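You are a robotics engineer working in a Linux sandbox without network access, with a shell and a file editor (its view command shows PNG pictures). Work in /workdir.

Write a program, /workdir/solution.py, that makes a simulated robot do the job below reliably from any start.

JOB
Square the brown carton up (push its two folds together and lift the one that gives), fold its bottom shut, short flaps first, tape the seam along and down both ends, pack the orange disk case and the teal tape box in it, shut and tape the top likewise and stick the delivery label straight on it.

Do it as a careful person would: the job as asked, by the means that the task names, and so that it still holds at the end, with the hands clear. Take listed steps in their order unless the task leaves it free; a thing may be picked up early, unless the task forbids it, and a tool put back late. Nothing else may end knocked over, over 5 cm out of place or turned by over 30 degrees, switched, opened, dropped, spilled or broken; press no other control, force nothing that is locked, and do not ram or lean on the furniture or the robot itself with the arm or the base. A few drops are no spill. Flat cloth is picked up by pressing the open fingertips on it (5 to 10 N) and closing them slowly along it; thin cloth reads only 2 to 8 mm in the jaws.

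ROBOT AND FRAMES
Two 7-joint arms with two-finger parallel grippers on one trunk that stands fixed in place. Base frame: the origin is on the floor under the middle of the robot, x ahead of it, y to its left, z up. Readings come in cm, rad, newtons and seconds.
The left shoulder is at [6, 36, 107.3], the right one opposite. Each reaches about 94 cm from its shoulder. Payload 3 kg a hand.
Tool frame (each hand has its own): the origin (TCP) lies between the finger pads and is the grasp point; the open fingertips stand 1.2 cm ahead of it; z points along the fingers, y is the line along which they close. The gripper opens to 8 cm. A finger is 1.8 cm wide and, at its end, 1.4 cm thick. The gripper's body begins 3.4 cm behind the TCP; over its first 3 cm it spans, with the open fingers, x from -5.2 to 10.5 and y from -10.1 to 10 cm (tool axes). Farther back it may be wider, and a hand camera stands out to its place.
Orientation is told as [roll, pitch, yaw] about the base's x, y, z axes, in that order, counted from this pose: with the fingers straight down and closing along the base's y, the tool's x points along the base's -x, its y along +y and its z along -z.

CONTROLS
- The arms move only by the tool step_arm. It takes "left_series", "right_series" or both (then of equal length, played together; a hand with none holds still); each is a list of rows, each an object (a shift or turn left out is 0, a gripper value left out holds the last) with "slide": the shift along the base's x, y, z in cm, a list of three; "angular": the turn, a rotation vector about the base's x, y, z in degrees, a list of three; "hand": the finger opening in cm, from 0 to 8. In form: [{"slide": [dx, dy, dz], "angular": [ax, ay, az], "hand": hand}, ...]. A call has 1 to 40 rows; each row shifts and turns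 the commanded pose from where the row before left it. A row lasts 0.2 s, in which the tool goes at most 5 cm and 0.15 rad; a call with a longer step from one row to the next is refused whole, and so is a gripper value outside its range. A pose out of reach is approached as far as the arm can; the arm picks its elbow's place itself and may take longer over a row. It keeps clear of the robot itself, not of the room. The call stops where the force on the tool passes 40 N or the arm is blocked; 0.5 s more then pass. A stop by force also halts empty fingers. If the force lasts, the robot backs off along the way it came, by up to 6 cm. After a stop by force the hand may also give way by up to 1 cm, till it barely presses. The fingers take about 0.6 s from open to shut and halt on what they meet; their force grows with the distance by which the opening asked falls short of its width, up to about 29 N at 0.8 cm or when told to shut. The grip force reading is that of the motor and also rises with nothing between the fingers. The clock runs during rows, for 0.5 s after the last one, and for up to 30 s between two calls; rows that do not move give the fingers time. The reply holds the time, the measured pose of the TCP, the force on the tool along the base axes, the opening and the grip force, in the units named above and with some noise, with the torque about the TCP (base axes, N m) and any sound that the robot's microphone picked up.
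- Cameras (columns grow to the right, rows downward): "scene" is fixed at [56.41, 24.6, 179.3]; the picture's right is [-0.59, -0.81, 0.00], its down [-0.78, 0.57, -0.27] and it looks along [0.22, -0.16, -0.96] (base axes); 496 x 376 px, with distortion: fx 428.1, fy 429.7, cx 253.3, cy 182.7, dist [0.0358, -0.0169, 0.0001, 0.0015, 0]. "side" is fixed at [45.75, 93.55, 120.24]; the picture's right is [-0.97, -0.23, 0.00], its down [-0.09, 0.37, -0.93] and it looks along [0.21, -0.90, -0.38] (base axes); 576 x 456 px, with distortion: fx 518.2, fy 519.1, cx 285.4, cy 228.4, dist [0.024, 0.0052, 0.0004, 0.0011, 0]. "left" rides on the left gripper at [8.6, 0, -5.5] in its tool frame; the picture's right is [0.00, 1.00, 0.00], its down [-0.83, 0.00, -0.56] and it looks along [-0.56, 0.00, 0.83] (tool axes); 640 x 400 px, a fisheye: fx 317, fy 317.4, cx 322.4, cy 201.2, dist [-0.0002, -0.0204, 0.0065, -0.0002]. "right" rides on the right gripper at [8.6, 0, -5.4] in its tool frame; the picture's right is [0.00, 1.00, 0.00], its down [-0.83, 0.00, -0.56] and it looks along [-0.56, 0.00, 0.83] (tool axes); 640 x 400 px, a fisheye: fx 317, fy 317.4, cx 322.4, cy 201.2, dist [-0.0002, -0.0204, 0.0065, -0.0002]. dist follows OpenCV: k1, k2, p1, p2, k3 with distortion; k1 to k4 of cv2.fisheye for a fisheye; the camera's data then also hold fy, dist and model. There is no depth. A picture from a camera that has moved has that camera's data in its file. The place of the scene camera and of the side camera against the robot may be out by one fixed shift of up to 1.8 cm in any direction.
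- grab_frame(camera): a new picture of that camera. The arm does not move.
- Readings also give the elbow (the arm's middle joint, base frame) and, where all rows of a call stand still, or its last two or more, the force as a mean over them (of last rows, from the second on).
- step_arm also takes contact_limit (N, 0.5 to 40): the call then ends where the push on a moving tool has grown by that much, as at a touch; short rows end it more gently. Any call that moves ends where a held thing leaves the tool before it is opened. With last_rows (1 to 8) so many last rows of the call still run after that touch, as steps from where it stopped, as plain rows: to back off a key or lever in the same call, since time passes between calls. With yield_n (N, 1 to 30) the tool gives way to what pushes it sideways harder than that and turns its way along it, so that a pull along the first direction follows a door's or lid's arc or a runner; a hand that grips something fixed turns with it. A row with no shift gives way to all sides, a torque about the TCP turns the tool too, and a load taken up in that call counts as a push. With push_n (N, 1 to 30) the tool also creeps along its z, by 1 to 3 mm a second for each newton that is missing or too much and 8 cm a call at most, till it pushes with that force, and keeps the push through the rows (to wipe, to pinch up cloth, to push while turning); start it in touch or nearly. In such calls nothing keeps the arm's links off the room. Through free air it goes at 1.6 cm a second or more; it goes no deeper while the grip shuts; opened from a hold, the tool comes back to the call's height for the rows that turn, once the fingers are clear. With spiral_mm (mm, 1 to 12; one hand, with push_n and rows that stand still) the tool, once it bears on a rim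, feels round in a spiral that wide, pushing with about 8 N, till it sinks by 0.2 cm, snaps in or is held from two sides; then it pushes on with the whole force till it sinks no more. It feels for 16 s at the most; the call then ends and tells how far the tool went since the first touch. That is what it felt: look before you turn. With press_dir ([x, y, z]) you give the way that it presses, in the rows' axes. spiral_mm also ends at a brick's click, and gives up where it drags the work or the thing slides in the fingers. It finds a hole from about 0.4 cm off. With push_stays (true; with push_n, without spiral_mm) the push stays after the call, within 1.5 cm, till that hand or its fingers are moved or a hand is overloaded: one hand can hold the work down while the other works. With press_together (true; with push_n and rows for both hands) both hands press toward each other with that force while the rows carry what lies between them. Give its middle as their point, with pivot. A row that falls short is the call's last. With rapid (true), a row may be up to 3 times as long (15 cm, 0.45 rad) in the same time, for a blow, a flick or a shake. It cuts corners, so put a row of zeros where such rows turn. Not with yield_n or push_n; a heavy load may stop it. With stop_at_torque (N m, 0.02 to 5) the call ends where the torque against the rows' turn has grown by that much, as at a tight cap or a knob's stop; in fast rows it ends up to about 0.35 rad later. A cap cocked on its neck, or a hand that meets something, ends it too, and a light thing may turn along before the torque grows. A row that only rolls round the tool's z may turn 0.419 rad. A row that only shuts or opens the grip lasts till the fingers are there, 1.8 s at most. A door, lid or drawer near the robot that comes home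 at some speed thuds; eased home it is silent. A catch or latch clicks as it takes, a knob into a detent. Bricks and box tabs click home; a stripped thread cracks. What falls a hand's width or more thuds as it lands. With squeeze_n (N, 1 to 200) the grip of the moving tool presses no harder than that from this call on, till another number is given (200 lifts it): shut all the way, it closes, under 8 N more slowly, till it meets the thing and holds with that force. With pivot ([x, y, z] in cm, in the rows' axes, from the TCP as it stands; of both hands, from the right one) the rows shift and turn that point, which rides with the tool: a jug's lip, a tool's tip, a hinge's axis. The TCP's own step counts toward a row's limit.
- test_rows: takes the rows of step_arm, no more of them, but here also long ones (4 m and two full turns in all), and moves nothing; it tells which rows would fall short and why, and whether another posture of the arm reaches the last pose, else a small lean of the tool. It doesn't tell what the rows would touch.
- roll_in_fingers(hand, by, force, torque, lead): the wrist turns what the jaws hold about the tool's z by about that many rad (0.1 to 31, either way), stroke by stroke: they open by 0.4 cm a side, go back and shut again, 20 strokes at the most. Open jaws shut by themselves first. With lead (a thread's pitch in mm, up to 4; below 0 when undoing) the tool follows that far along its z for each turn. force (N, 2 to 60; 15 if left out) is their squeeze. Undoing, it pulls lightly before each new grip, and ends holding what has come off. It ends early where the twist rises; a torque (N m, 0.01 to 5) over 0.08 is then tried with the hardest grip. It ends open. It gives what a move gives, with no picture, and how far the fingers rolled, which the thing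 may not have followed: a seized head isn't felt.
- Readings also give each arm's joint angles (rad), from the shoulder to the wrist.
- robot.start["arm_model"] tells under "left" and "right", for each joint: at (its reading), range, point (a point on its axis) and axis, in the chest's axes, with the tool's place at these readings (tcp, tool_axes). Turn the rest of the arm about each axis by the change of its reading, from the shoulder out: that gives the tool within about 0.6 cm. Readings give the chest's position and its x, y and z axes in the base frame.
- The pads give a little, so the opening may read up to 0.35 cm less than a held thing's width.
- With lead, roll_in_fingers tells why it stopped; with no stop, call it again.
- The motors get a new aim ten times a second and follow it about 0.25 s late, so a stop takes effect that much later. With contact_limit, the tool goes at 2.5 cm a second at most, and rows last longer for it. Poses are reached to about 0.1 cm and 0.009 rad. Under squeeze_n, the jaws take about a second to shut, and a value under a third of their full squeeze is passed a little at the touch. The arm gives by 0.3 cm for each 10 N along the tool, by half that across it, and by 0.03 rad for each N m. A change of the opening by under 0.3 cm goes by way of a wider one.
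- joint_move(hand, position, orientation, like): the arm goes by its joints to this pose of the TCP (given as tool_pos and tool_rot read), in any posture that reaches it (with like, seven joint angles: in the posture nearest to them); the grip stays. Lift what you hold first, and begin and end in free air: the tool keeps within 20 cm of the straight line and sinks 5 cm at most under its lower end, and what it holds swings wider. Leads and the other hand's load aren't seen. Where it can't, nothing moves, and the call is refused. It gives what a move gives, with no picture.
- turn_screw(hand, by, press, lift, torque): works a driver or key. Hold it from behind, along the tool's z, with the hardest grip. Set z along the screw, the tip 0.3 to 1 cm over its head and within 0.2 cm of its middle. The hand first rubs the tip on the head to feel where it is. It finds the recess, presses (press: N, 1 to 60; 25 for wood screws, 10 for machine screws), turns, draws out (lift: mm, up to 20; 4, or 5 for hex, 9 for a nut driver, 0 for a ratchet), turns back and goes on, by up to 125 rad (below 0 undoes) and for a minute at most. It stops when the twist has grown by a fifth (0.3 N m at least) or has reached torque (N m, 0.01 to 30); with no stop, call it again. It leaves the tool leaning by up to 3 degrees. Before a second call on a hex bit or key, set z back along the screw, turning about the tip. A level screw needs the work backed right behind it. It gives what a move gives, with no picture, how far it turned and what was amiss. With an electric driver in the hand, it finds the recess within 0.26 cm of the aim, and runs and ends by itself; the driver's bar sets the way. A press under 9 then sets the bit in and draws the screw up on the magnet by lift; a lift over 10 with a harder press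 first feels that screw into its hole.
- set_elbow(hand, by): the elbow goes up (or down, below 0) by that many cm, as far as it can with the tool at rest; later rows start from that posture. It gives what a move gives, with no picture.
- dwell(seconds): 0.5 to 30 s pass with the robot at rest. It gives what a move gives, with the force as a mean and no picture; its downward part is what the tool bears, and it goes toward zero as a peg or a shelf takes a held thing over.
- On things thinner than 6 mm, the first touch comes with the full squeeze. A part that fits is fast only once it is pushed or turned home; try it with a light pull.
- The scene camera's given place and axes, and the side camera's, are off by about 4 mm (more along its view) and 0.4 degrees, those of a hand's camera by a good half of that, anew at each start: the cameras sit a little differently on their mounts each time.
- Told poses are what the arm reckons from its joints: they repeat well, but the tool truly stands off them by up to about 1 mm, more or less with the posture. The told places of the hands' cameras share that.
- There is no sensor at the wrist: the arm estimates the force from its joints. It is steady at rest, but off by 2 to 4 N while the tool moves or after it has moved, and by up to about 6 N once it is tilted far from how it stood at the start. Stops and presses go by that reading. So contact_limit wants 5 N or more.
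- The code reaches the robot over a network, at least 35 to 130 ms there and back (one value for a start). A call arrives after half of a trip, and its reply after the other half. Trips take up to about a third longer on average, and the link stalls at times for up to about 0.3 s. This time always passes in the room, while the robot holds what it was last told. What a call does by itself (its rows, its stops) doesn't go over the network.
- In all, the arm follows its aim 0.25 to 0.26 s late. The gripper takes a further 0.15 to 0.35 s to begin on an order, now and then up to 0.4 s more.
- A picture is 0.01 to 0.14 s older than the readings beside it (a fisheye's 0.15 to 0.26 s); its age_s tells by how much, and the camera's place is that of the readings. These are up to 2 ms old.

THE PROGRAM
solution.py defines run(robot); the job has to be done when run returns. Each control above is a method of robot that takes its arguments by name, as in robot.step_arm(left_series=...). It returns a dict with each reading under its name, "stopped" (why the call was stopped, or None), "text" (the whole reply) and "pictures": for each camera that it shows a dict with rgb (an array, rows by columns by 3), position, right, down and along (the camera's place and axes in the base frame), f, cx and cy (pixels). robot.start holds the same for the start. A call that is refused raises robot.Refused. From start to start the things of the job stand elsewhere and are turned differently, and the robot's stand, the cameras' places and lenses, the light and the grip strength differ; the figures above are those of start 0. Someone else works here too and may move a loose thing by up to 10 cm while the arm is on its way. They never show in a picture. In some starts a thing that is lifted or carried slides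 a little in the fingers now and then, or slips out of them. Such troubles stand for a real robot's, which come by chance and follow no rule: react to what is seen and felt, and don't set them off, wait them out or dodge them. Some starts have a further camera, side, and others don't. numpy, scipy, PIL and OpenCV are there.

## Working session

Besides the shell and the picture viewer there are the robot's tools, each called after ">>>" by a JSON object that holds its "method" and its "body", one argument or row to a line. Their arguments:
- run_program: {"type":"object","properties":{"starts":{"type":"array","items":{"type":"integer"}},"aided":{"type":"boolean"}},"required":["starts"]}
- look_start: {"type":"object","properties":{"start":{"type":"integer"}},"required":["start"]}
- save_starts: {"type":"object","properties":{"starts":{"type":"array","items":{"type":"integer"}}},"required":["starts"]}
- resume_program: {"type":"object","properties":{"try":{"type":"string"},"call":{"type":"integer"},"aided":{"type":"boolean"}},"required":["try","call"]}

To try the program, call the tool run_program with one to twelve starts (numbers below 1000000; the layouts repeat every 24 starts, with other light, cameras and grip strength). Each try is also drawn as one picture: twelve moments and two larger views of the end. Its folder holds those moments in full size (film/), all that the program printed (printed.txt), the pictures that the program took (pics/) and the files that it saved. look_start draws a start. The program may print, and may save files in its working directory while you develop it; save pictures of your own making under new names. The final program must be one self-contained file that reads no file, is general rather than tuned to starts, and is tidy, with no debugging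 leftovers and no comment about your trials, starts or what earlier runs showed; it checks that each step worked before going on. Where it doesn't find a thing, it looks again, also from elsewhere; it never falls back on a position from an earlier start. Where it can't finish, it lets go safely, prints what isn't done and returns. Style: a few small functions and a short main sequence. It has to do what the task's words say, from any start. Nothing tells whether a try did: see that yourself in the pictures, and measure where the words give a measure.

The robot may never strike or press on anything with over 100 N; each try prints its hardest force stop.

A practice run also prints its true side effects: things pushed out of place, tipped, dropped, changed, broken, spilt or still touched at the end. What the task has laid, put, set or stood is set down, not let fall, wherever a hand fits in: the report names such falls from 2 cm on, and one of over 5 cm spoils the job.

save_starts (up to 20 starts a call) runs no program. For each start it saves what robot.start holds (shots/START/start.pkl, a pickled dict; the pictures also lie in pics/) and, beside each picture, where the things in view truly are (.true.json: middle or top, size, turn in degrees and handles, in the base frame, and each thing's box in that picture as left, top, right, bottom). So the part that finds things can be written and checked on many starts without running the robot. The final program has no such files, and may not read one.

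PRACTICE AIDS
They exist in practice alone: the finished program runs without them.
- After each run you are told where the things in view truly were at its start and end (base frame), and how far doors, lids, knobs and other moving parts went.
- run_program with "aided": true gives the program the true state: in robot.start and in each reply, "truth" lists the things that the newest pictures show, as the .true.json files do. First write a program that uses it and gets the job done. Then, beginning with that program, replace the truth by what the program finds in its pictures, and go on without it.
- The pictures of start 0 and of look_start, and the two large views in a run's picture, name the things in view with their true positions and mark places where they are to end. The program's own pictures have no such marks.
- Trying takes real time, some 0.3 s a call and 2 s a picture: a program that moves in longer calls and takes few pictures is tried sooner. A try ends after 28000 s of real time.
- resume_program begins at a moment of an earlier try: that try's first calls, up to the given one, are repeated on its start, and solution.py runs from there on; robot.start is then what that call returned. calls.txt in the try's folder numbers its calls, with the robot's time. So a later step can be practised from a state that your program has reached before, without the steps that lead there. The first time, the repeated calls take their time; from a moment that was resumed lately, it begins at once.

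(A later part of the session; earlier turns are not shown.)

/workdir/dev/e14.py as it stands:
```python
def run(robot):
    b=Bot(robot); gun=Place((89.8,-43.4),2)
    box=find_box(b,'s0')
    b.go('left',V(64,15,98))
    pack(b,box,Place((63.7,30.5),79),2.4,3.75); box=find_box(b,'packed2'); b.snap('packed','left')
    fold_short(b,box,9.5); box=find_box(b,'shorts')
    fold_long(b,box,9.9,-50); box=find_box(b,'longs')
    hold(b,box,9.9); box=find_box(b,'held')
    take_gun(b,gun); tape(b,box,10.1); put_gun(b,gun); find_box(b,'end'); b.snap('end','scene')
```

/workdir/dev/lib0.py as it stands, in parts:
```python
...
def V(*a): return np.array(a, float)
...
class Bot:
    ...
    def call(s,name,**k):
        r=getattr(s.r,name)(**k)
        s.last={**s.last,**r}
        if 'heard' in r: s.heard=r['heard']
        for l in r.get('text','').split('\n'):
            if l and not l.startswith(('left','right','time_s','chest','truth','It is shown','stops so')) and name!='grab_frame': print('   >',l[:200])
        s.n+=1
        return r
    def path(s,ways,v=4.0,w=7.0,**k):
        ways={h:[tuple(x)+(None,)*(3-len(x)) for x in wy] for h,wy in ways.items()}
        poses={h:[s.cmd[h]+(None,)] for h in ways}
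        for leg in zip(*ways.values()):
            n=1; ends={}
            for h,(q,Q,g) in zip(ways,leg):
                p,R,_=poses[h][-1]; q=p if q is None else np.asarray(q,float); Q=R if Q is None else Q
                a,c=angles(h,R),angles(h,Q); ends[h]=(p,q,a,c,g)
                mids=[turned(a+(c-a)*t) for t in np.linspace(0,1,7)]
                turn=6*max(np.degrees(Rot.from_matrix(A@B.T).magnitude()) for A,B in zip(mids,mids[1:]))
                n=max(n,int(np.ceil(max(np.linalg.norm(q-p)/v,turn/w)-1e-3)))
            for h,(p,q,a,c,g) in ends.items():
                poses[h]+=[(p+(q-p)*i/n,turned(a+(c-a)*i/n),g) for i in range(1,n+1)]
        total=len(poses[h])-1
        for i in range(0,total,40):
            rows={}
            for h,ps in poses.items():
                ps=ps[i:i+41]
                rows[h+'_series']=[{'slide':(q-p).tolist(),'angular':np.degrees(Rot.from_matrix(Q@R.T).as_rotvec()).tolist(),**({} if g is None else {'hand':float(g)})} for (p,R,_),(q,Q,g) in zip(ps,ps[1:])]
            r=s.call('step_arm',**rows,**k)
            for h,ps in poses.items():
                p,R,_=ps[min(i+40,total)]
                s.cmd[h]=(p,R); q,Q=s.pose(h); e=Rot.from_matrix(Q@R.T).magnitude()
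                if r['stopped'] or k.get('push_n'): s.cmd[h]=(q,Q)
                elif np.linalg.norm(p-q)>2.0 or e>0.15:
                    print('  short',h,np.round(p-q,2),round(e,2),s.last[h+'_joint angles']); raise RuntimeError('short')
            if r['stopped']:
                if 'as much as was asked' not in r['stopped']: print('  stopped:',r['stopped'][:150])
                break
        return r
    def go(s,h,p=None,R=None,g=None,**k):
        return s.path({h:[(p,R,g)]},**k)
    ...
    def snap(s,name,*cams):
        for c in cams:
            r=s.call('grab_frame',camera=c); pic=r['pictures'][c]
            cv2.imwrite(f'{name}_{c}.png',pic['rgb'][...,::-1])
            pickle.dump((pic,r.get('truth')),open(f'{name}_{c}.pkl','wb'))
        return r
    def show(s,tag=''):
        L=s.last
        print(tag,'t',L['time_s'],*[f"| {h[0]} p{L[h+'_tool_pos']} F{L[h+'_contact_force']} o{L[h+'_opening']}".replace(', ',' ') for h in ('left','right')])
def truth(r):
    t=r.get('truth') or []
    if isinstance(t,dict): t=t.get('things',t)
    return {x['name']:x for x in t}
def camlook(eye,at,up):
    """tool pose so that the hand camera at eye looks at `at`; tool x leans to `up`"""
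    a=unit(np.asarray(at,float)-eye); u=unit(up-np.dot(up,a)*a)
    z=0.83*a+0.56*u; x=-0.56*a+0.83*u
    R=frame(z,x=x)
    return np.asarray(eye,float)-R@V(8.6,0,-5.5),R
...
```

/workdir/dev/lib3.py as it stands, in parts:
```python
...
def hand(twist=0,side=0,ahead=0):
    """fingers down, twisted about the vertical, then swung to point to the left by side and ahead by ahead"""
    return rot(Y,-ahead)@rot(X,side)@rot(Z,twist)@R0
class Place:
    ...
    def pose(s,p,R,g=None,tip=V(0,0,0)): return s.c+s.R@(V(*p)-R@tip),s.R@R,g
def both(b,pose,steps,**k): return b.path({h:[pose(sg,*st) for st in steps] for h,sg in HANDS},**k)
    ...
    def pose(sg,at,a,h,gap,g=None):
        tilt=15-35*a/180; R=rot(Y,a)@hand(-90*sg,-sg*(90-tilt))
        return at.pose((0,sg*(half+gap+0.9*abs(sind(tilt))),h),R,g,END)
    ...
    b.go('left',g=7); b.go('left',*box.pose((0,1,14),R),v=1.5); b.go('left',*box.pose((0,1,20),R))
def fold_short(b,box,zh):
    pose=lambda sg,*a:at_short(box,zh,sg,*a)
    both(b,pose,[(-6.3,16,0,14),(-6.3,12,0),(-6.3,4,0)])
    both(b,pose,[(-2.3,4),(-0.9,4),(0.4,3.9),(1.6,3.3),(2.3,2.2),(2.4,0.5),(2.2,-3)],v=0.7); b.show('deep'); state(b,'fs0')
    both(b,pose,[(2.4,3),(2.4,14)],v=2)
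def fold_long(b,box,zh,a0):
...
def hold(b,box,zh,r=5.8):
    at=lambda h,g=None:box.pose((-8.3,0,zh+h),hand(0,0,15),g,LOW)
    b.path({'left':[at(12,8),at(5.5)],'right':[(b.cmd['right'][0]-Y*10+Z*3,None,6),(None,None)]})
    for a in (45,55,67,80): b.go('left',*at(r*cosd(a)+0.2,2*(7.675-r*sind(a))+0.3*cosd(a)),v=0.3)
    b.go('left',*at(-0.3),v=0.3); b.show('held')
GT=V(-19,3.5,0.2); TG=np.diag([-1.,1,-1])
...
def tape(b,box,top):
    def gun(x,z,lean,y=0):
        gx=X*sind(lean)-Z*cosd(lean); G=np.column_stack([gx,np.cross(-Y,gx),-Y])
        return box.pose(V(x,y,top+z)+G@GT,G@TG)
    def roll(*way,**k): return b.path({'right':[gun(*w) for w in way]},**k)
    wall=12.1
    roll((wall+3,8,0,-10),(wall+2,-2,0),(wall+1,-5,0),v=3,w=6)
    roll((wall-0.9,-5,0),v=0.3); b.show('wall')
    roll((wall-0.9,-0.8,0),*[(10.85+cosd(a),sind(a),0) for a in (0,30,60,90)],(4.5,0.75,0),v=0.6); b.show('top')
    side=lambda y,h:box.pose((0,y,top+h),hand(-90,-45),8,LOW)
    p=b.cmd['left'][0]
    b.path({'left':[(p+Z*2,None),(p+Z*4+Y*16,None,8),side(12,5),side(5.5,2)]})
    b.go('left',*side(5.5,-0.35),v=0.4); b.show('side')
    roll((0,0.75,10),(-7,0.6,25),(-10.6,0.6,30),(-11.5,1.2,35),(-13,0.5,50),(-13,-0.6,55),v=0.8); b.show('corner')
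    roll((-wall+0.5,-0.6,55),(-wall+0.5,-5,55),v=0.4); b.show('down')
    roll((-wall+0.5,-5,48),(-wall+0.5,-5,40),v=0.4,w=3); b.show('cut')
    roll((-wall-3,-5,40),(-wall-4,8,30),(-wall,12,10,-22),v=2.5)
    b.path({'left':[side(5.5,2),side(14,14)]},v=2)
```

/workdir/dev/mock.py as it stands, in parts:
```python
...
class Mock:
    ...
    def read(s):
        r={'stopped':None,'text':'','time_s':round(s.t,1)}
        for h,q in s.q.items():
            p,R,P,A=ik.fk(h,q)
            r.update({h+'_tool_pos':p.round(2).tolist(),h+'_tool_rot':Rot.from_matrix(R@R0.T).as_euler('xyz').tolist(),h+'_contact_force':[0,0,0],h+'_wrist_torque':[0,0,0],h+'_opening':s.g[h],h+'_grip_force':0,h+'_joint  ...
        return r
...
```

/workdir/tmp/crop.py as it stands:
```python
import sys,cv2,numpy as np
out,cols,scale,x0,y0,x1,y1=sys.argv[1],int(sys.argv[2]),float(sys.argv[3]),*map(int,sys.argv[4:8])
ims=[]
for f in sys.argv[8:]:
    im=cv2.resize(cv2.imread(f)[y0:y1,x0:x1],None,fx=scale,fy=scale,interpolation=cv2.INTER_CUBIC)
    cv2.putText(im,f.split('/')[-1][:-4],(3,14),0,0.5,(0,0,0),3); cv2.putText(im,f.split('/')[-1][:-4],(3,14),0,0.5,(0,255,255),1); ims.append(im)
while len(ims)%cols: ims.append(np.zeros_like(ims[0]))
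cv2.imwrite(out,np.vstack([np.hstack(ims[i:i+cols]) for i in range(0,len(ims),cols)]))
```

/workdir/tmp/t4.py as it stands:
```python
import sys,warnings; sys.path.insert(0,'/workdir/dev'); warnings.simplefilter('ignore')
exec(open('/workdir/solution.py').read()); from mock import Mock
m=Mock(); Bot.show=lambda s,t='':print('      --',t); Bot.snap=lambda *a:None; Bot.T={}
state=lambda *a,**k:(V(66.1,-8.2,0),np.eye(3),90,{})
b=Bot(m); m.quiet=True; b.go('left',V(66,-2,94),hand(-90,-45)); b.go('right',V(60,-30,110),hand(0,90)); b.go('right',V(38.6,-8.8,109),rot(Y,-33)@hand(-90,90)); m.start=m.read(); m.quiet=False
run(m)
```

View /workdir/tmp/a.png

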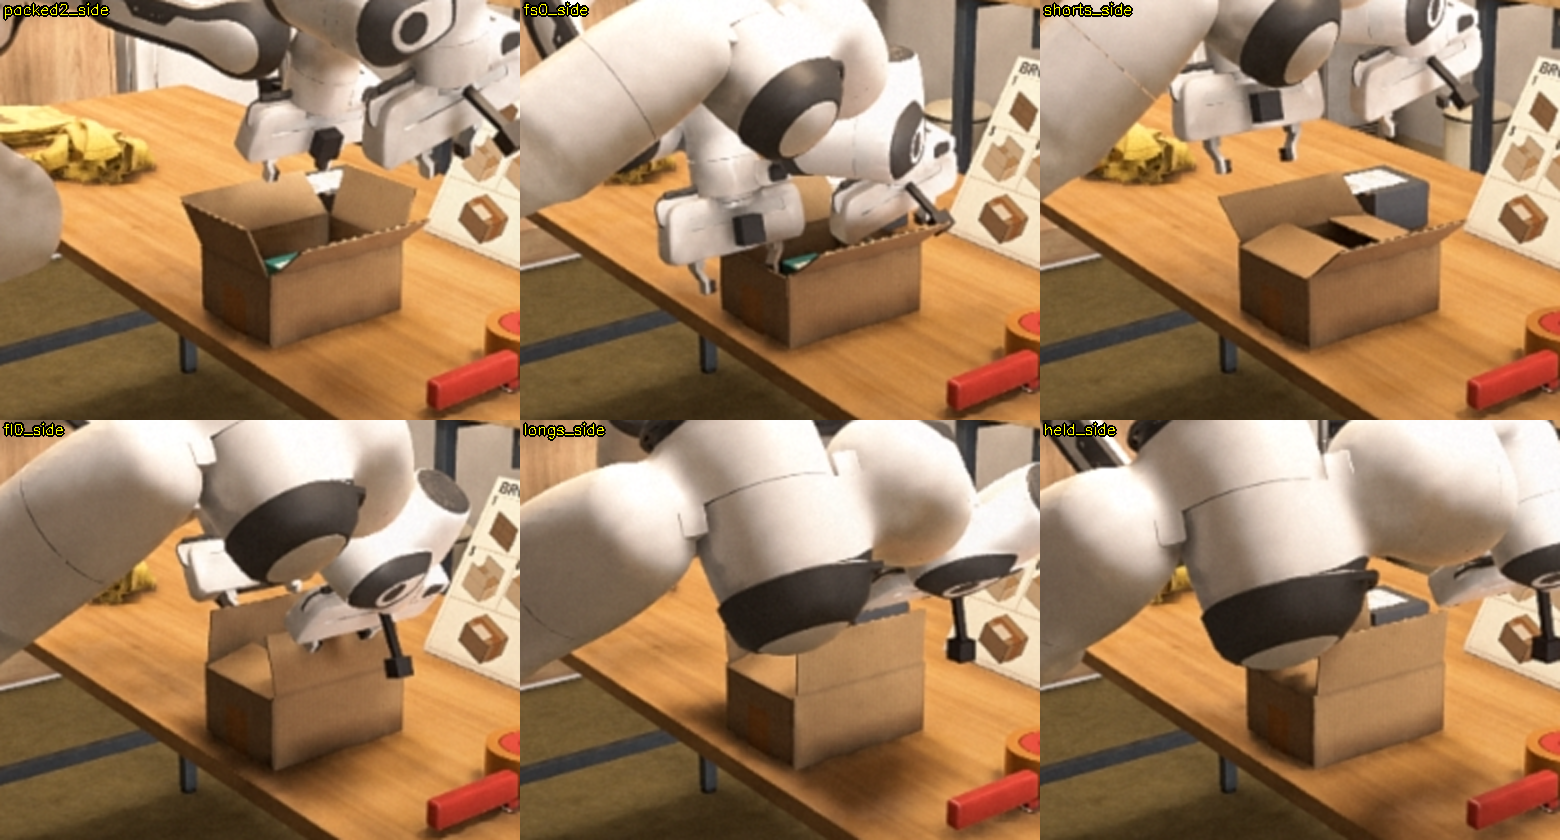

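```bash
cd /workdir && python3 - <<'EOF'
s=open('dev/lib0.py').read()
s=s.replace("print('  stopped:',r['stopped'][:150])","raise RuntimeError('stopped')")
open('dev/lib0.py','w').write(s)
s=open('dev/lib3.py').read()
s=s.replace("""(2.4,0.5),(2.2,-3)],v=0.7); b.show('deep'); state(b,'fs0')
""","""(2.4,0.5),(2.2,-3),(1.6,-3.6)],v=0.7); b.show('deep'); state(b,'fs0')
    for t in (4,8):
        both(b,pose,[(2.2,-3),(2.4,3)],v=2); state(b,'r'); b.call('dwell',seconds=5); state(b,'r5')
        both(b,pose,[(2.4,0.5),(2.2,-3),(1.6,-3.6)],v=0.7); b.call('dwell',seconds=t); state(b,f'fs{t}')
""").replace("both(b,pose,[(2.4,3),(2.4,14)],v=2)","both(b,pose,[(2.2,-3),(2.4,3),(2.4,14)],v=2)")
open('dev/lib3.py','w').write(s)
s=open('dev/e14.py').read()
i=s.index("    b.go('left',V(64,15"); j=s.index("    fold_short(b")
s=s[:i]+s[j:]
open('dev/e14.py','w').write(s)
EOF
cat dev/lib0.py dev/lib3.py dev/e14.py > solution.py; python3 tmp/t4.py | grep '!!'
```

```text
(no output)
```

>>> {"method": "resume_program", "body": {
  "try": "runs/022_start14",
  "call": 177,
  "aided": true
}}

```text
start 14: the program ran to its end; ended at 475 s after 53 calls; force stops 0; side effects: none; picture: runs/023_start14/film.png
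truly, at the start (base frame, cm): brown carton middle [70.3, -3.3, 75.2], turned -100.0 degrees; orange disk case middle [57.4, 18.0, 76.7], turned -9.0 degrees; brown carton inside top [66.2, -2.5, 82.8], turned -100.0 degrees; teal tape box middle [70.2, 26.7, 76.2], turned 119.0 degrees; delivery label middle [89.5, 17.5, 82.5], turned -90.0 degrees; brown carton back bottom flap middle [59.2, -16.5, 76.1], turned to 0.0 degrees (shut 90.0, open 0.0); brown carton right bottom flap middle [59.0, -19.5, 75.4], turned to -0.0 degrees (shut 90.0, open 0.0); brown carton back wall middle [67.7, -18.0, 76.1], turned to 178.0 degrees (shut 90.0, open 0.0); brown carton right wall middle [67.1, -21.0, 75.4], turned to 2.0 degrees (shut 90.0, open 0.0); brown carton front bottom flap middle [61.8, -1.8, 75.2], turned to 0.0 degrees (shut 90.0, open 0.0); brown carton left bottom flap middle [62.7, 1.1, 75.8], turned to 0.0 degrees (shut 90.0, open 0.0); label feeder middle [92.1, 17.5, 78.7], turned -90.0 degrees; brown carton left wall middle [70.9, -0.3, 75.8], turned to 2.0 degrees (shut 90.0, open 0.0); brown carton back top flap middle [76.2, -19.6, 76.1], turned to 0.0 degrees (shut 90.0, open 0.0); brown carton right top flap middle [75.2, -22.5, 75.4], turned to -0.0 degrees (shut 90.0, open 0.0); brown carton left top flap middle [79.0, -1.8, 75.8], turned to 0.0 degrees (shut 90.0, open 0.0)
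truly, at the end (base frame, cm): brown carton middle [66.4, -16.4, 80.0], turned 180.0 degrees; orange disk case middle [66.1, -7.8, 77.1], turned 0.0 degrees; teal tape box middle [66.2, -7.8, 80.0], turned 0.0 degrees; delivery label middle [89.5, 17.5, 82.5], turned -90.0 degrees; brown carton back top flap middle [65.9, -4.9, 84.8], turned to 90.5 degrees (shut 90.0, open 0.0); brown carton back wall middle [65.9, -1.1, 80.0], turned to 92.5 degrees (shut 90.0, open 0.0); brown carton right top flap middle [59.2, -8.5, 83.9], turned to 97.5 degrees (shut 90.0, open 0.0); brown carton left top flap middle [73.1, -9.0, 83.6], turned to 102.5 degrees (shut 90.0, open 0.0); brown carton front top flap middle [66.4, -12.6, 84.8], turned to 90.6 degrees (shut 90.0, open 0.0); red tape gun middle [75.7, -39.0, 77.9], turned 2.0 degrees; brown carton left wall middle [76.8, -8.8, 80.0], turned to 87.5 degrees (shut 90.0, open 0.0); brown carton back bottom flap middle [65.9, -4.9, 75.2], turned to 90.1 degrees (shut 90.0, open 0.0); brown carton right wall middle [55.5, -8.7, 80.0], turned to 87.5 degrees (shut 90.0, open 0.0); brown carton right bottom flap middle [59.3, -8.5, 75.7], turned to 92.6 degrees (shut 90.0, open 0.0); brown carton left bottom flap middle [73.0, -9.0, 75.5], turned to 89.8 degrees (shut 90.0, open 0.0); brown carton front bottom flap middle [66.4, -12.6, 75.2], turned to 90.1 degrees (shut 90.0, open 0.0)
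truly, parts that move: brown carton back bottom flap turns from 90 (shut) to 0 (open) degrees: 0 at the start, 0 to 90.3 on the way, 90.1 at the end; brown carton right bottom flap turns from 90 (shut) to 0 (open) degrees: -0 at the start, -0 to 93.3 on the way, 92.6 at the end; brown carton back wall turns from 90 (shut) to 0 (open) degrees: 178 at the start, 92.5 to 178 on the way, 92.5 at the end; brown carton right wall turns from 90 (shut) to 0 (open) degrees: 2 at the start, 2 to 87.5 on the way, 87.5 at the end; brown carton front bottom flap turns from 90 (shut) to 0 (open) degrees: 0 at the start, 0 to 90.2 on the way, 90.1 at the end; brown carton left bottom flap turns from 90 (shut) to 0 (open) degrees: 0 at the start, 0 to 90.5 on the way, 89.8 at the end; brown carton left wall turns from 90 (shut) to 0 (open) degrees: 2 at the start, 2 to 87.5 on the way, 87.5 at the end; brown carton back top flap turns from 90 (shut) to 0 (open) degrees: 0 at the start, -50.9 to 90.5 on the way, 90.5 at the end
 lt=92
r5 mid 66.20 -8.05 80.00 | u -1.00 -0.00 -0.00 | w -0.00 0.00 1.00 | th 87.4 fb=90 ft=-48 rb=93 rt=92 Kb=90 Kt=-51 lb=90 lt=92
fs4 mid 66.20 -8.06 80.00 | u -1.00 0.00 -0.00 | w -0.00 -0.00 1.00 | th 87.4 fb=90 ft=-50 rb=93 rt=161 Kb=90 Kt=-51 lb=90 lt=168
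r mid 66.20 -8.10 80.00 | u -1.00 0.00 -0.00 | w -0.00 0.00 1.00 | th 87.4 fb=90 ft=-48 rb=93 rt=96 Kb=90 Kt=-51 lb=90 lt=100
r5 mid 66.20 -8.10 80.00 | u -1.00 0.00 -0.00 | w -0.00 0.00 1.00 | th 87.4 fb=90 ft=-48 rb=93 rt=96 Kb=90 Kt=-51 lb=90 lt=100
fs8 mid 66.20 -8.11 80.00 | u -1.00 0.00 -0.00 | w -0.00 0.00 1.00 | th 87.4 fb=90 ft=-50 rb=93 rt=161 Kb=90 Kt=-51 lb=90 lt=169
shorts mid 66.17 -8.19 80.00 | u -1.00 -0.00 -0.00 | w -0.00 -0.00 1.00 | th 87.4 fb=90 ft=-49 rb=93 rt=98 Kb=90 Kt=-51 lb=90 lt=103
long t 389.4 | l p[66.44 -4.6 86.44] F[-4.9 8.2 18.0] o7.03 | r p[66.07 -11.51 86.89] F[0.4 -4.4 4.7] o7.0
fl0 mid 66.15 -8.90 80.00 | u -1.00 -0.00 0.00 | w 0.00 0.00 1.00 | th 87.4 fb=90 ft=86 rb=93 rt=98 Kb=90 Kt=90 lb=90 lt=103
longs mid 66.12 -8.90 80.00 | u -1.00 -0.00 -0.00 | w -0.00 -0.00 1.00 | th 87.4 fb=90 ft=37 rb=93 rt=98 Kb=90 Kt=42 lb=90 lt=103
held t 406.0 | l p[58.51 -8.91 86.33] F[-4.4 3.9 25.6] o3.95 | r p[65.97 -35.23 101.62] F[-0.6 -0.8 -1.1] o5.98
held mid 66.10 -8.74 80.00 | u -1.00 0.01 0.00 | w 0.00 -0.00 1.00 | th 87.4 fb=90 ft=91 rb=93 rt=98 Kb=90 Kt=90 lb=90 lt=103
grip t 412.5 | l p[58.52 -8.92 86.33] F[-4.7 3.6 25.8] o3.95 | r p[70.47 -40.65 78.17] F[-2.0 -0.3 -2.4] o2.2
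   > heard: rip
wall t 424.6 | l p[58.54 -8.95 86.33] F[-6.0 4.4 25.5] o3.95 | r p[80.84 -9.33 99.28] F[4.1 -1.8 -6.5] o2.2
   > heard: snap, rip, rip, rip
top t 429.8 | l p[58.54 -8.95 86.32] F[-4.6 3.3 24.8] o3.95 | r p[73.96 -9.11 105.39] F[0.5 1.1 4.4] o2.2
side t 436.7 | l p[66.34 -2.93 86.42] F[-7.4 2.3 28.4] o7.98 | r p[73.95 -9.14 105.37] F[0.6 -1.3 6.6] o2.2
   > heard: rip, rip, rip, rip
corner t 448.0 | l p[66.37 -2.94 86.42] F[-6.2 2.8 29.0] o7.98 | r p[39.36 -8.62 98.36] F[0.3 -2.5 -4.4] o2.2
   > heard: rip, rip, snap, rip
down t 451.7 | l p[66.38 -2.94 86.42] F[-5.1 1.6 28.7] o7.98 | r p[40.62 -8.63 93.9] F[-5.1 0.1 -2.9] o2.2
   > heard: snap
cut t 454.9 | l p[66.39 -2.95 86.42] F[-4.0 1.0 27.5] o7.98 | r p[44.67 -8.78 97.0] F[-5.0 -3.2 -4.2] o2.24
gun down t 471.1 | l p[66.48 5.53 99.43] F[-1.6 0.4 0.5] o7.94 | r p[70.58 -40.93 78.17] F[-1.2 1.7 1.1] o2.2
end mid 66.15 -8.75 80.00 | u -1.00 0.01 -0.00 | w -0.00 0.00 1.00 | th 87.5 fb=90 ft=91 rb=93 rt=98 Kb=90 Kt=90 lb=90 lt=102
```

```bash
cd /workdir && R=runs/023_start14; head -5 $R/printed.txt | cut -c1-170; python3 tmp/crop.py tmp/b.png 1 4 200 110 360 250 $R/end_scene.png; python3 -c "
import cv2,numpy as np
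im=cv2.imread('$R/end_side.png')[200:330,210:370].astype(float)
a=cv2.resize(np.clip(255*(im/255)**0.6*1.15,0,255).astype('uint8'),(700,560),interpolation=cv2.INTER_CUBIC)
cv2.imwrite('tmp/a.png',np.hstack([a,cv2.imread('tmp/b.png')]))"; ls $R/film; cat $R/calls.txt | sed -n '195,232p' | tr '\n' ';'
```

```text
s0 mid 66.43 -7.94 80.00 | u -1.00 -0.00 -0.00 | w -0.00 0.00 1.00 | th 87.4 fb=90 ft=-50 rb=93 rt=-24 Kb=90 Kt=-51 lb=90 lt=-20
deep t 343.8 | l p[52.95 -7.62 82.25] F[3.1 -0.8 3.0] o8.01 | r p[79.57 -8.12 83.29] F[-5.0 0.7 2.0] o8.01
fs0 mid 66.30 -8.00 80.00 | u -1.00 0.00 -0.00 | w -0.00 0.00 1.00 | th 87.4 fb=90 ft=-50 rb=93 rt=161 Kb=90 Kt=-51 lb=90 lt=167
r mid 66.20 -8.05 80.00 | u -1.00 -0.00 -0.00 | w -0.00 0.00 1.00 | th 87.4 fb=90 ft=-48 rb=93 rt=92 Kb=90 Kt=-51 lb=90 lt=92
r5 mid 66.20 -8.05 80.00 | u -1.00 -0.00 -0.00 | w -0.00 0.00 1.00 | th 87.4 fb=90 ft=-48 rb=93 rt=92 Kb=90 Kt=-51 lb=90 lt=92
00_310s.png
01_330s.png
02_351s.png
03_351s.png
04_370s.png
05_391s.png
06_413s.png
07_435s.png
08_459s.png
09_459s.png
10_475s.png
11_475s.png
195 379.1 s grab_frame;196 382.0 s step_arm;197 382.2 s grab_frame;198 384.9 s step_arm;199 389.4 s step_arm;200 389.5 s grab_frame;201 391.1 s step_arm;202 392.6 s step_arm;203 392.8 s grab_frame;204 397.0 s step_arm;205 399.2 s step_arm;206 400.4 s step_arm;207 402.5 s step_arm;208 404.2 s step_arm;209 406.0 s step_arm;210 406.1 s grab_frame;211 410.8 s step_arm;212 412.5 s step_arm;213 416.1 s step_arm;214 422.6 s step_arm;215 424.6 s step_arm;216 429.8 s step_arm;217 434.9 s step_arm;218 436.7 s step_arm;219 445.4 s step_arm;220 448.0 s step_arm;221 451.7 s step_arm;222 454.9 s step_arm;223 459.2 s step_arm;224 461.8 s step_arm;225 469.4 s step_arm;226 471.1 s step_arm;227 472.5 s step_arm;228 474.5 s step_arm;229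 474.6 s grab_frame;230 474.8 s grab_frame;
```

View /workdir/tmp/a.png

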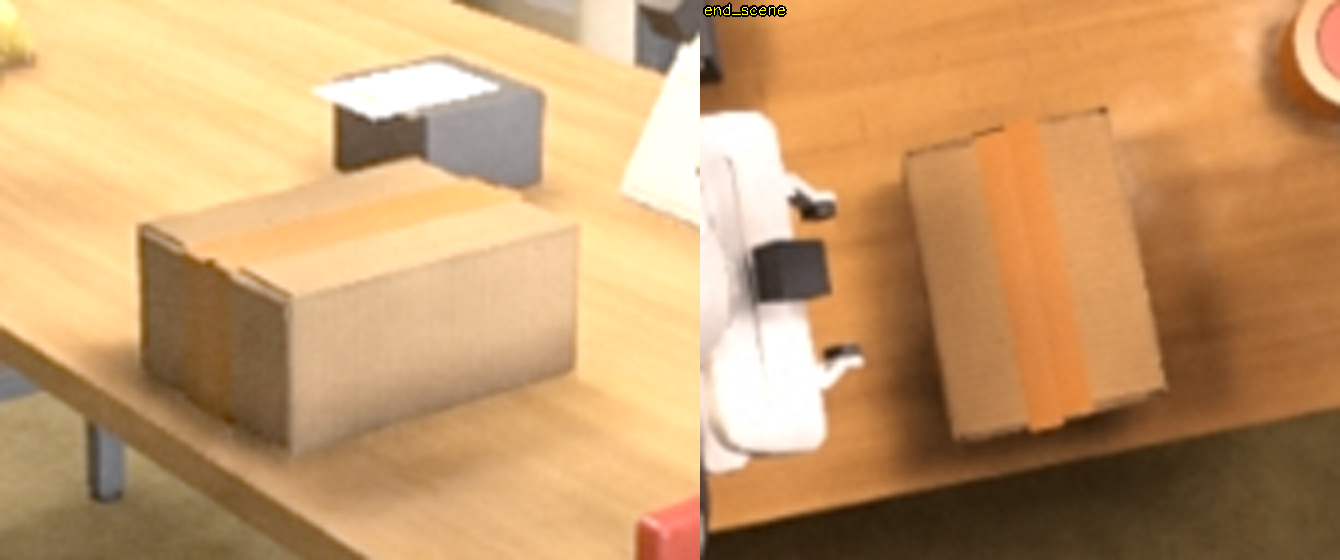

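```bash
cd /workdir && python3 - <<'EOF'
s=open('dev/lib3.py').read()
i=s.index("    for t in (4,8):"); j=s.index("    both(b,pose,[(2.2,-3),(2.4,3),(2.4,14)]")
s=s[:i]+"    b.call('dwell',seconds=5)\n"+s[j:]
s=s.replace("-5,","-4.4,").replace("at(-0.3),v=0.3","at(-0.1),v=0.3").replace("side(5.5,-0.35)","side(5.5,-0.25)")
open('dev/lib3.py','w').write(s)
EOF
cat > dev/e15.py <<'EOF'
def lab(b,n):
    r=b.snap(n,'right'); T=truth(r); t=T.get('delivery label',{}); b.show(n); print('     ',{k:t.get(k) for k in('centre','yaw','tilt','foot_top_z','size')})
def run(robot):
    b=Bot(robot); L=Place((89.5,17.5),0)
    at=lambda x,z,tilt,g=None:L.pose((-5.7+x,0,7.5+z),hand(-90,0,90-tilt),g,END)
    b.path({'left':[at(-8,12,50,3),at(-3,0,30)],'right':[(V(72,-25,105),None),camlook(V(83,-6,92),V(86,17,83),Z)]})
    b.go('left',*at(2.0,0,30),v=1); lab(b,'L0')
    b.go('left',g=0,squeeze_n=200); lab(b,'L1')
    b.go('left',*at(2.0,1.5,30),v=0.5); lab(b,'L2')
    b.go('left',*at(2.0,4,30),v=0.5); lab(b,'L3')
    b.go('left',*at(2.0,8,30),v=0.5); lab(b,'L4')
    b.go('left',*at(-2,12,30),v=1); lab(b,'L5')
    b.go('left',*at(-4,12,10),v=1); lab(b,'L6')
    b.go('left',*at(-4,14,60),v=1); lab(b,'L7')
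EOF
cat dev/lib0.py dev/lib3.py dev/e15.py > solution.py
cat > tmp/t4.py <<'EOF'
import sys,warnings; sys.path.insert(0,'/workdir/dev'); warnings.simplefilter('ignore')
exec(open('/workdir/solution.py').read()); from mock import Mock
m=Mock(); Bot.show=lambda s,t='':print('      --',t,s.last['left_joint angles']); Bot.snap=lambda *a:{}; Bot.T={}
state=lambda *a,**k:(V(66.1,-8.2,0),np.eye(3),90,{})
b=Bot(m); m.quiet=True; b.go('left',V(66.5,5.5,99.4),hand(-90,-45)); b.go('right',V(70.6,-40.9,100),hand()); m.start=m.read(); m.quiet=False
run(m)
EOF
python3 tmp/t4.py | grep -v centre; python3 -c "
import sys; sys.path.insert(0,'dev'); import ik; print(ik.lim('left'))"
```

```text
!! 3 rows 30 gap 9.4 | l margin 0.06 j6 err 0.0 low 76.1 | r margin 0.1 j2 err 1.9 low 75.9
!! 4 rows 5 gap 9.3 | l margin 0.08 j6 err 0.0 low 76.1
      -- L0 [0.72, 1.21, -0.65, 1.53, 0.09, -0.41, -0.92]
!! 5 rows 1 gap 9.3 | l margin 0.17 j6 err 0.0 low 76.1
      -- L1 [0.72, 1.21, -0.65, 1.53, 0.09, -0.41, -0.92]
!! 6 rows 3 gap 9.4 | l margin 0.17 j6 err 0.0 low 76.6
      -- L2 [0.72, 1.17, -0.65, 1.56, 0.07, -0.4, -0.91]
!! 7 rows 5 gap 9.5 | l margin 0.18 j6 err 0.0 low 78.1
      -- L3 [0.73, 1.11, -0.65, 1.59, 0.04, -0.39, -0.92]
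!! 8 rows 8 gap 10.0 | l margin 0.19 j6 err 0.0 low 80.6
      -- L4 [0.73, 1.01, -0.65, 1.64, -0.0, -0.35, -0.93]
!! 9 rows 6 gap 11.3 | l margin 0.19 j6 err 0.0 low 84.7
      -- L5 [0.85, 0.85, -0.71, 1.85, -0.0, -0.39, -0.96]
!! 10 rows 3 gap 12.5 | l margin 0.0 j6 err 4.2 low 84.1
  short left [-0.53 -2.41  1.49] 0.13 [1.17, 1.36, -1.15, 1.91, 0.22, -0.58, -0.52]
[[-2.86234  2.86234]
 [-1.72788  1.72788]
 [-2.86234  2.86234]
 [ 0.10472  3.03687]
 [-2.86234  2.86234]
 [-0.57596  3.12414]
 [-3.64774  2.07694]]Traceback (most recent call last):
  File "/workdir/tmp/t4.py", line 6, in <module>
    run(m)
    ~~~^^^
  File "<string>", line 233, in run
  File "<string>", line 65, in go
  File "<string>", line 59, in path
RuntimeError: short
```

```bash
cd /workdir; ls; ls dev runs | head -80; cat dev/lib0.py
```

```text
dev
pics
runs
shots
solution.py
start0
tmp
dev:
cam.py
e1.py
e10.py
e11.py
e12.py
e13.py
e14.py
e15.py
e2.py
e3.py
e4.py
e5.py
e6.py
e7.py
e8.py
e9.py
ik.py
lib0.py
lib1.py
lib2.py
lib3.py
mock.py

runs:
003_start1
004_start1
005_start14
006_start14
007_start14
008_start14
009_start14
010_start1
010_start14
011_start1
012_start14
013_start14
014_start14
015_start14
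016_start14
017_start14
018_start14
019_start14
020_start14
021_start14
022_start14
023_start14
import numpy as np, cv2, json, pickle
from scipy.spatial.transform import Rotation as Rot
R0 = np.diag([-1.0, 1.0, -1.0])
def V(*a): return np.array(a, float)
def unit(v): v=np.asarray(v,float); return v/np.linalg.norm(v)
def rot(axis, deg): return Rot.from_rotvec(unit(axis)*np.radians(deg)).as_matrix()
X,Y,Z=np.eye(3)
def frame(z, x=None, y=None):
    z=unit(z)
    if x is not None:
        x=unit(x-np.dot(x,z)*z); y=np.cross(z,x)
    else:
        y=unit(y-np.dot(y,z)*z); x=np.cross(y,z)
    return np.column_stack([x,y,z])
def angles(h,R):
    z=R[:,2]; ax=np.cross(-Z,z); n=np.linalg.norm(ax); sw=ax*np.arctan2(n,-z[2])/max(n,1e-12)
    M=Rot.from_rotvec(-sw).as_matrix()@R@R0.T; mid=np.radians(40 if h=='right' else -40)
    return V(sw[0],sw[1],(np.arctan2(M[1,0],M[0,0])-mid+np.pi)%(2*np.pi)-np.pi+mid)
def turned(a): return Rot.from_rotvec([a[0],a[1],0]).as_matrix()@Rot.from_rotvec([0,0,a[2]]).as_matrix()@R0
class Bot:
    def __init__(s, robot):
        s.r=robot; s.last=robot.start; s.n=0; s.cmd={h:s.pose(h) for h in ('left','right')}
    def pose(s,h):
        return np.array(s.last[h+'_tool_pos'],float), Rot.from_euler('xyz',s.last[h+'_tool_rot']).as_matrix()@R0
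    def force(s,h): return np.array(s.last[h+'_contact_force'])
    def call(s,name,**k):
        r=getattr(s.r,name)(**k)
        s.last={**s.last,**r}
        if 'heard' in r: s.heard=r['heard']
        for l in r.get('text','').split('\n'):
            if l and not l.startswith(('left','right','time_s','chest','truth','It is shown','stops so')) and name!='grab_frame': print('   >',l[:200])
        s.n+=1
        return r
    def path(s,ways,v=4.0,w=7.0,**k):
        ways={h:[tuple(x)+(None,)*(3-len(x)) for x in wy] for h,wy in ways.items()}
        poses={h:[s.cmd[h]+(None,)] for h in ways}
        for leg in zip(*ways.values()):
            n=1; ends={}
            for h,(q,Q,g) in zip(ways,leg):
                p,R,_=poses[h][-1]; q=p if q is None else np.asarray(q,float); Q=R if Q is None else Q
                a,c=angles(h,R),angles(h,Q); ends[h]=(p,q,a,c,g)
                mids=[turned(a+(c-a)*t) for t in np.linspace(0,1,7)]
                turn=6*max(np.degrees(Rot.from_matrix(A@B.T).magnitude()) for A,B in zip(mids,mids[1:]))
                n=max(n,int(np.ceil(max(np.linalg.norm(q-p)/v,turn/w)-1e-3)))
            for h,(p,q,a,c,g) in ends.items():
                poses[h]+=[(p+(q-p)*i/n,turned(a+(c-a)*i/n),g) for i in range(1,n+1)]
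        total=len(poses[h])-1
        for i in range(0,total,40):
            rows={}
            for h,ps in poses.items():
                ps=ps[i:i+41]
                rows[h+'_series']=[{'slide':(q-p).tolist(),'angular':np.degrees(Rot.from_matrix(Q@R.T).as_rotvec()).tolist(),**({} if g is None else {'hand':float(g)})} for (p,R,_),(q,Q,g) in zip(ps,ps[1:])]
            r=s.call('step_arm',**rows,**k)
            for h,ps in poses.items():
                p,R,_=ps[min(i+40,total)]
                s.cmd[h]=(p,R); q,Q=s.pose(h); e=Rot.from_matrix(Q@R.T).magnitude()
                if r['stopped'] or k.get('push_n'): s.cmd[h]=(q,Q)
                elif np.linalg.norm(p-q)>2.0 or e>0.15:
                    print('  short',h,np.round(p-q,2),round(e,2),s.last[h+'_joint angles']); raise RuntimeError('short')
            if r['stopped']:
                if 'as much as was asked' not in r['stopped']: raise RuntimeError('stopped')
                break
        return r
    def go(s,h,p=None,R=None,g=None,**k):
        return s.path({h:[(p,R,g)]},**k)
    def jm(s,h,p,R,**k):
        r=s.call('joint_move',hand=h,position=list(map(float,p)),orientation=Rot.from_matrix(R@R0.T).as_euler('xyz').tolist(),**k); s.cmd[h]=s.pose(h); return r
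    def snap(s,name,*cams):
        for c in cams:
            r=s.call('grab_frame',camera=c); pic=r['pictures'][c]
            cv2.imwrite(f'{name}_{c}.png',pic['rgb'][...,::-1])
            pickle.dump((pic,r.get('truth')),open(f'{name}_{c}.pkl','wb'))
        return r
    def show(s,tag=''):
        L=s.last
        print(tag,'t',L['time_s'],*[f"| {h[0]} p{L[h+'_tool_pos']} F{L[h+'_contact_force']} o{L[h+'_opening']}".replace(', ',' ') for h in ('left','right')])
def truth(r):
    t=r.get('truth') or []
    if isinstance(t,dict): t=t.get('things',t)
    return {x['name']:x for x in t}
def camlook(eye,at,up):
    """tool pose so that the hand camera at eye looks at `at`; tool x leans to `up`"""
    a=unit(np.asarray(at,float)-eye); u=unit(up-np.dot(up,a)*a)
    z=0.83*a+0.56*u; x=-0.56*a+0.83*u
    R=frame(z,x=x)
    return np.asarray(eye,float)-R@V(8.6,0,-5.5),R
def ang(r,tag=''):
    T=truth(r)
    c=T.get('brown carton',{})
    print(tag,'carton',c.get('centre'),c.get('yaw'),c.get('tilt'),' '.join(f"{''.join(w[0] for w in n.split()[2:]) if 'back' not in n else 'K'+''.join(w[0] for w in n.split()[3:])}={t['now']}" for n,t in T.items() if 'now' in t))
import time
T0=time.time()
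L_,W_,H_,TH=21.0,15.0,9.6,0.35
def panels(th):
    """wall name -> (inner start point, direction along wall, outward normal, width) in (u,w,n), origin mid of front wall's inner face"""
    c,s=np.cos(np.radians(th)),np.sin(np.radians(th)); d=V(c,0,s); m=V(s,0,-c)
    return {'front':(V(0,0,0),X,-Z,L_),'right':(V(L_/2,0,0)+d*W_/2,d,m,W_),'back':(d*W_,X,Z,L_),'left':(V(-L_/2,0,0)+d*W_/2,d,-m,W_)}
def fit_truth(T):
    th=None
    for k,sg in (('left',0),('right',0),('back',1)):
        t=T.get(f'brown carton {k} wall')
        if t: th=180-t['now'] if sg else t['now']
    if th is None: th=90
    P=panels(th); a=[];bb=[]
    if 'brown carton' in T: a.append(V(0,0,-TH/2)); bb.append(T['brown carton']['centre'])
    fl={}
    for k,(c,d,m,wd) in P.items():
        t=T.get(f'brown carton {k} wall')
        if t: a.append(c+m*TH/2); bb.append(t['centre'])
        for e,sg in (('bottom',-1),('top',1)):
            t=T.get(f'brown carton {k} {e} flap')
            if t:
                hp=c+m*TH/2+Y*sg*(4.8 if wd==L_ else 4.4); f=np.radians(t['now']); fl[k,e]=t['now']
                a+= [hp,hp+3.8*(Y*sg*np.cos(f)-m*np.sin(f))]; bb+=[t['pivot'],t['centre']]
    a=np.array(a);bb=np.array(bb,float)
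    R,rs=Rot.align_vectors(bb-bb.mean(0),a-a.mean(0)); R=R.as_matrix()
    o=bb.mean(0)-R@a.mean(0)
    mid=o+R@(P['back'][0]/2)
    return mid,R,th,fl
def state(b,name,cam='side',tag=''):
    r=b.snap(name,cam); T=truth(r)
    try: mid,R,th,fl=fit_truth(T)
    except Exception as e: print(name,'no fit',e); return None
    f=lambda v:' '.join(f'{x:.2f}' for x in v)
    print(name,'mid',f(mid),'| u',f(R[:,0]),'| w',f(R[:,1]),'| th',round(th,1),' '.join(f"{k[0].replace('back','K')[0]}{k[1][0]}={v:.0f}" for k,v in fl.items() if abs(v)>0.5))
    b.T=T
    return mid,R,th,fl
```

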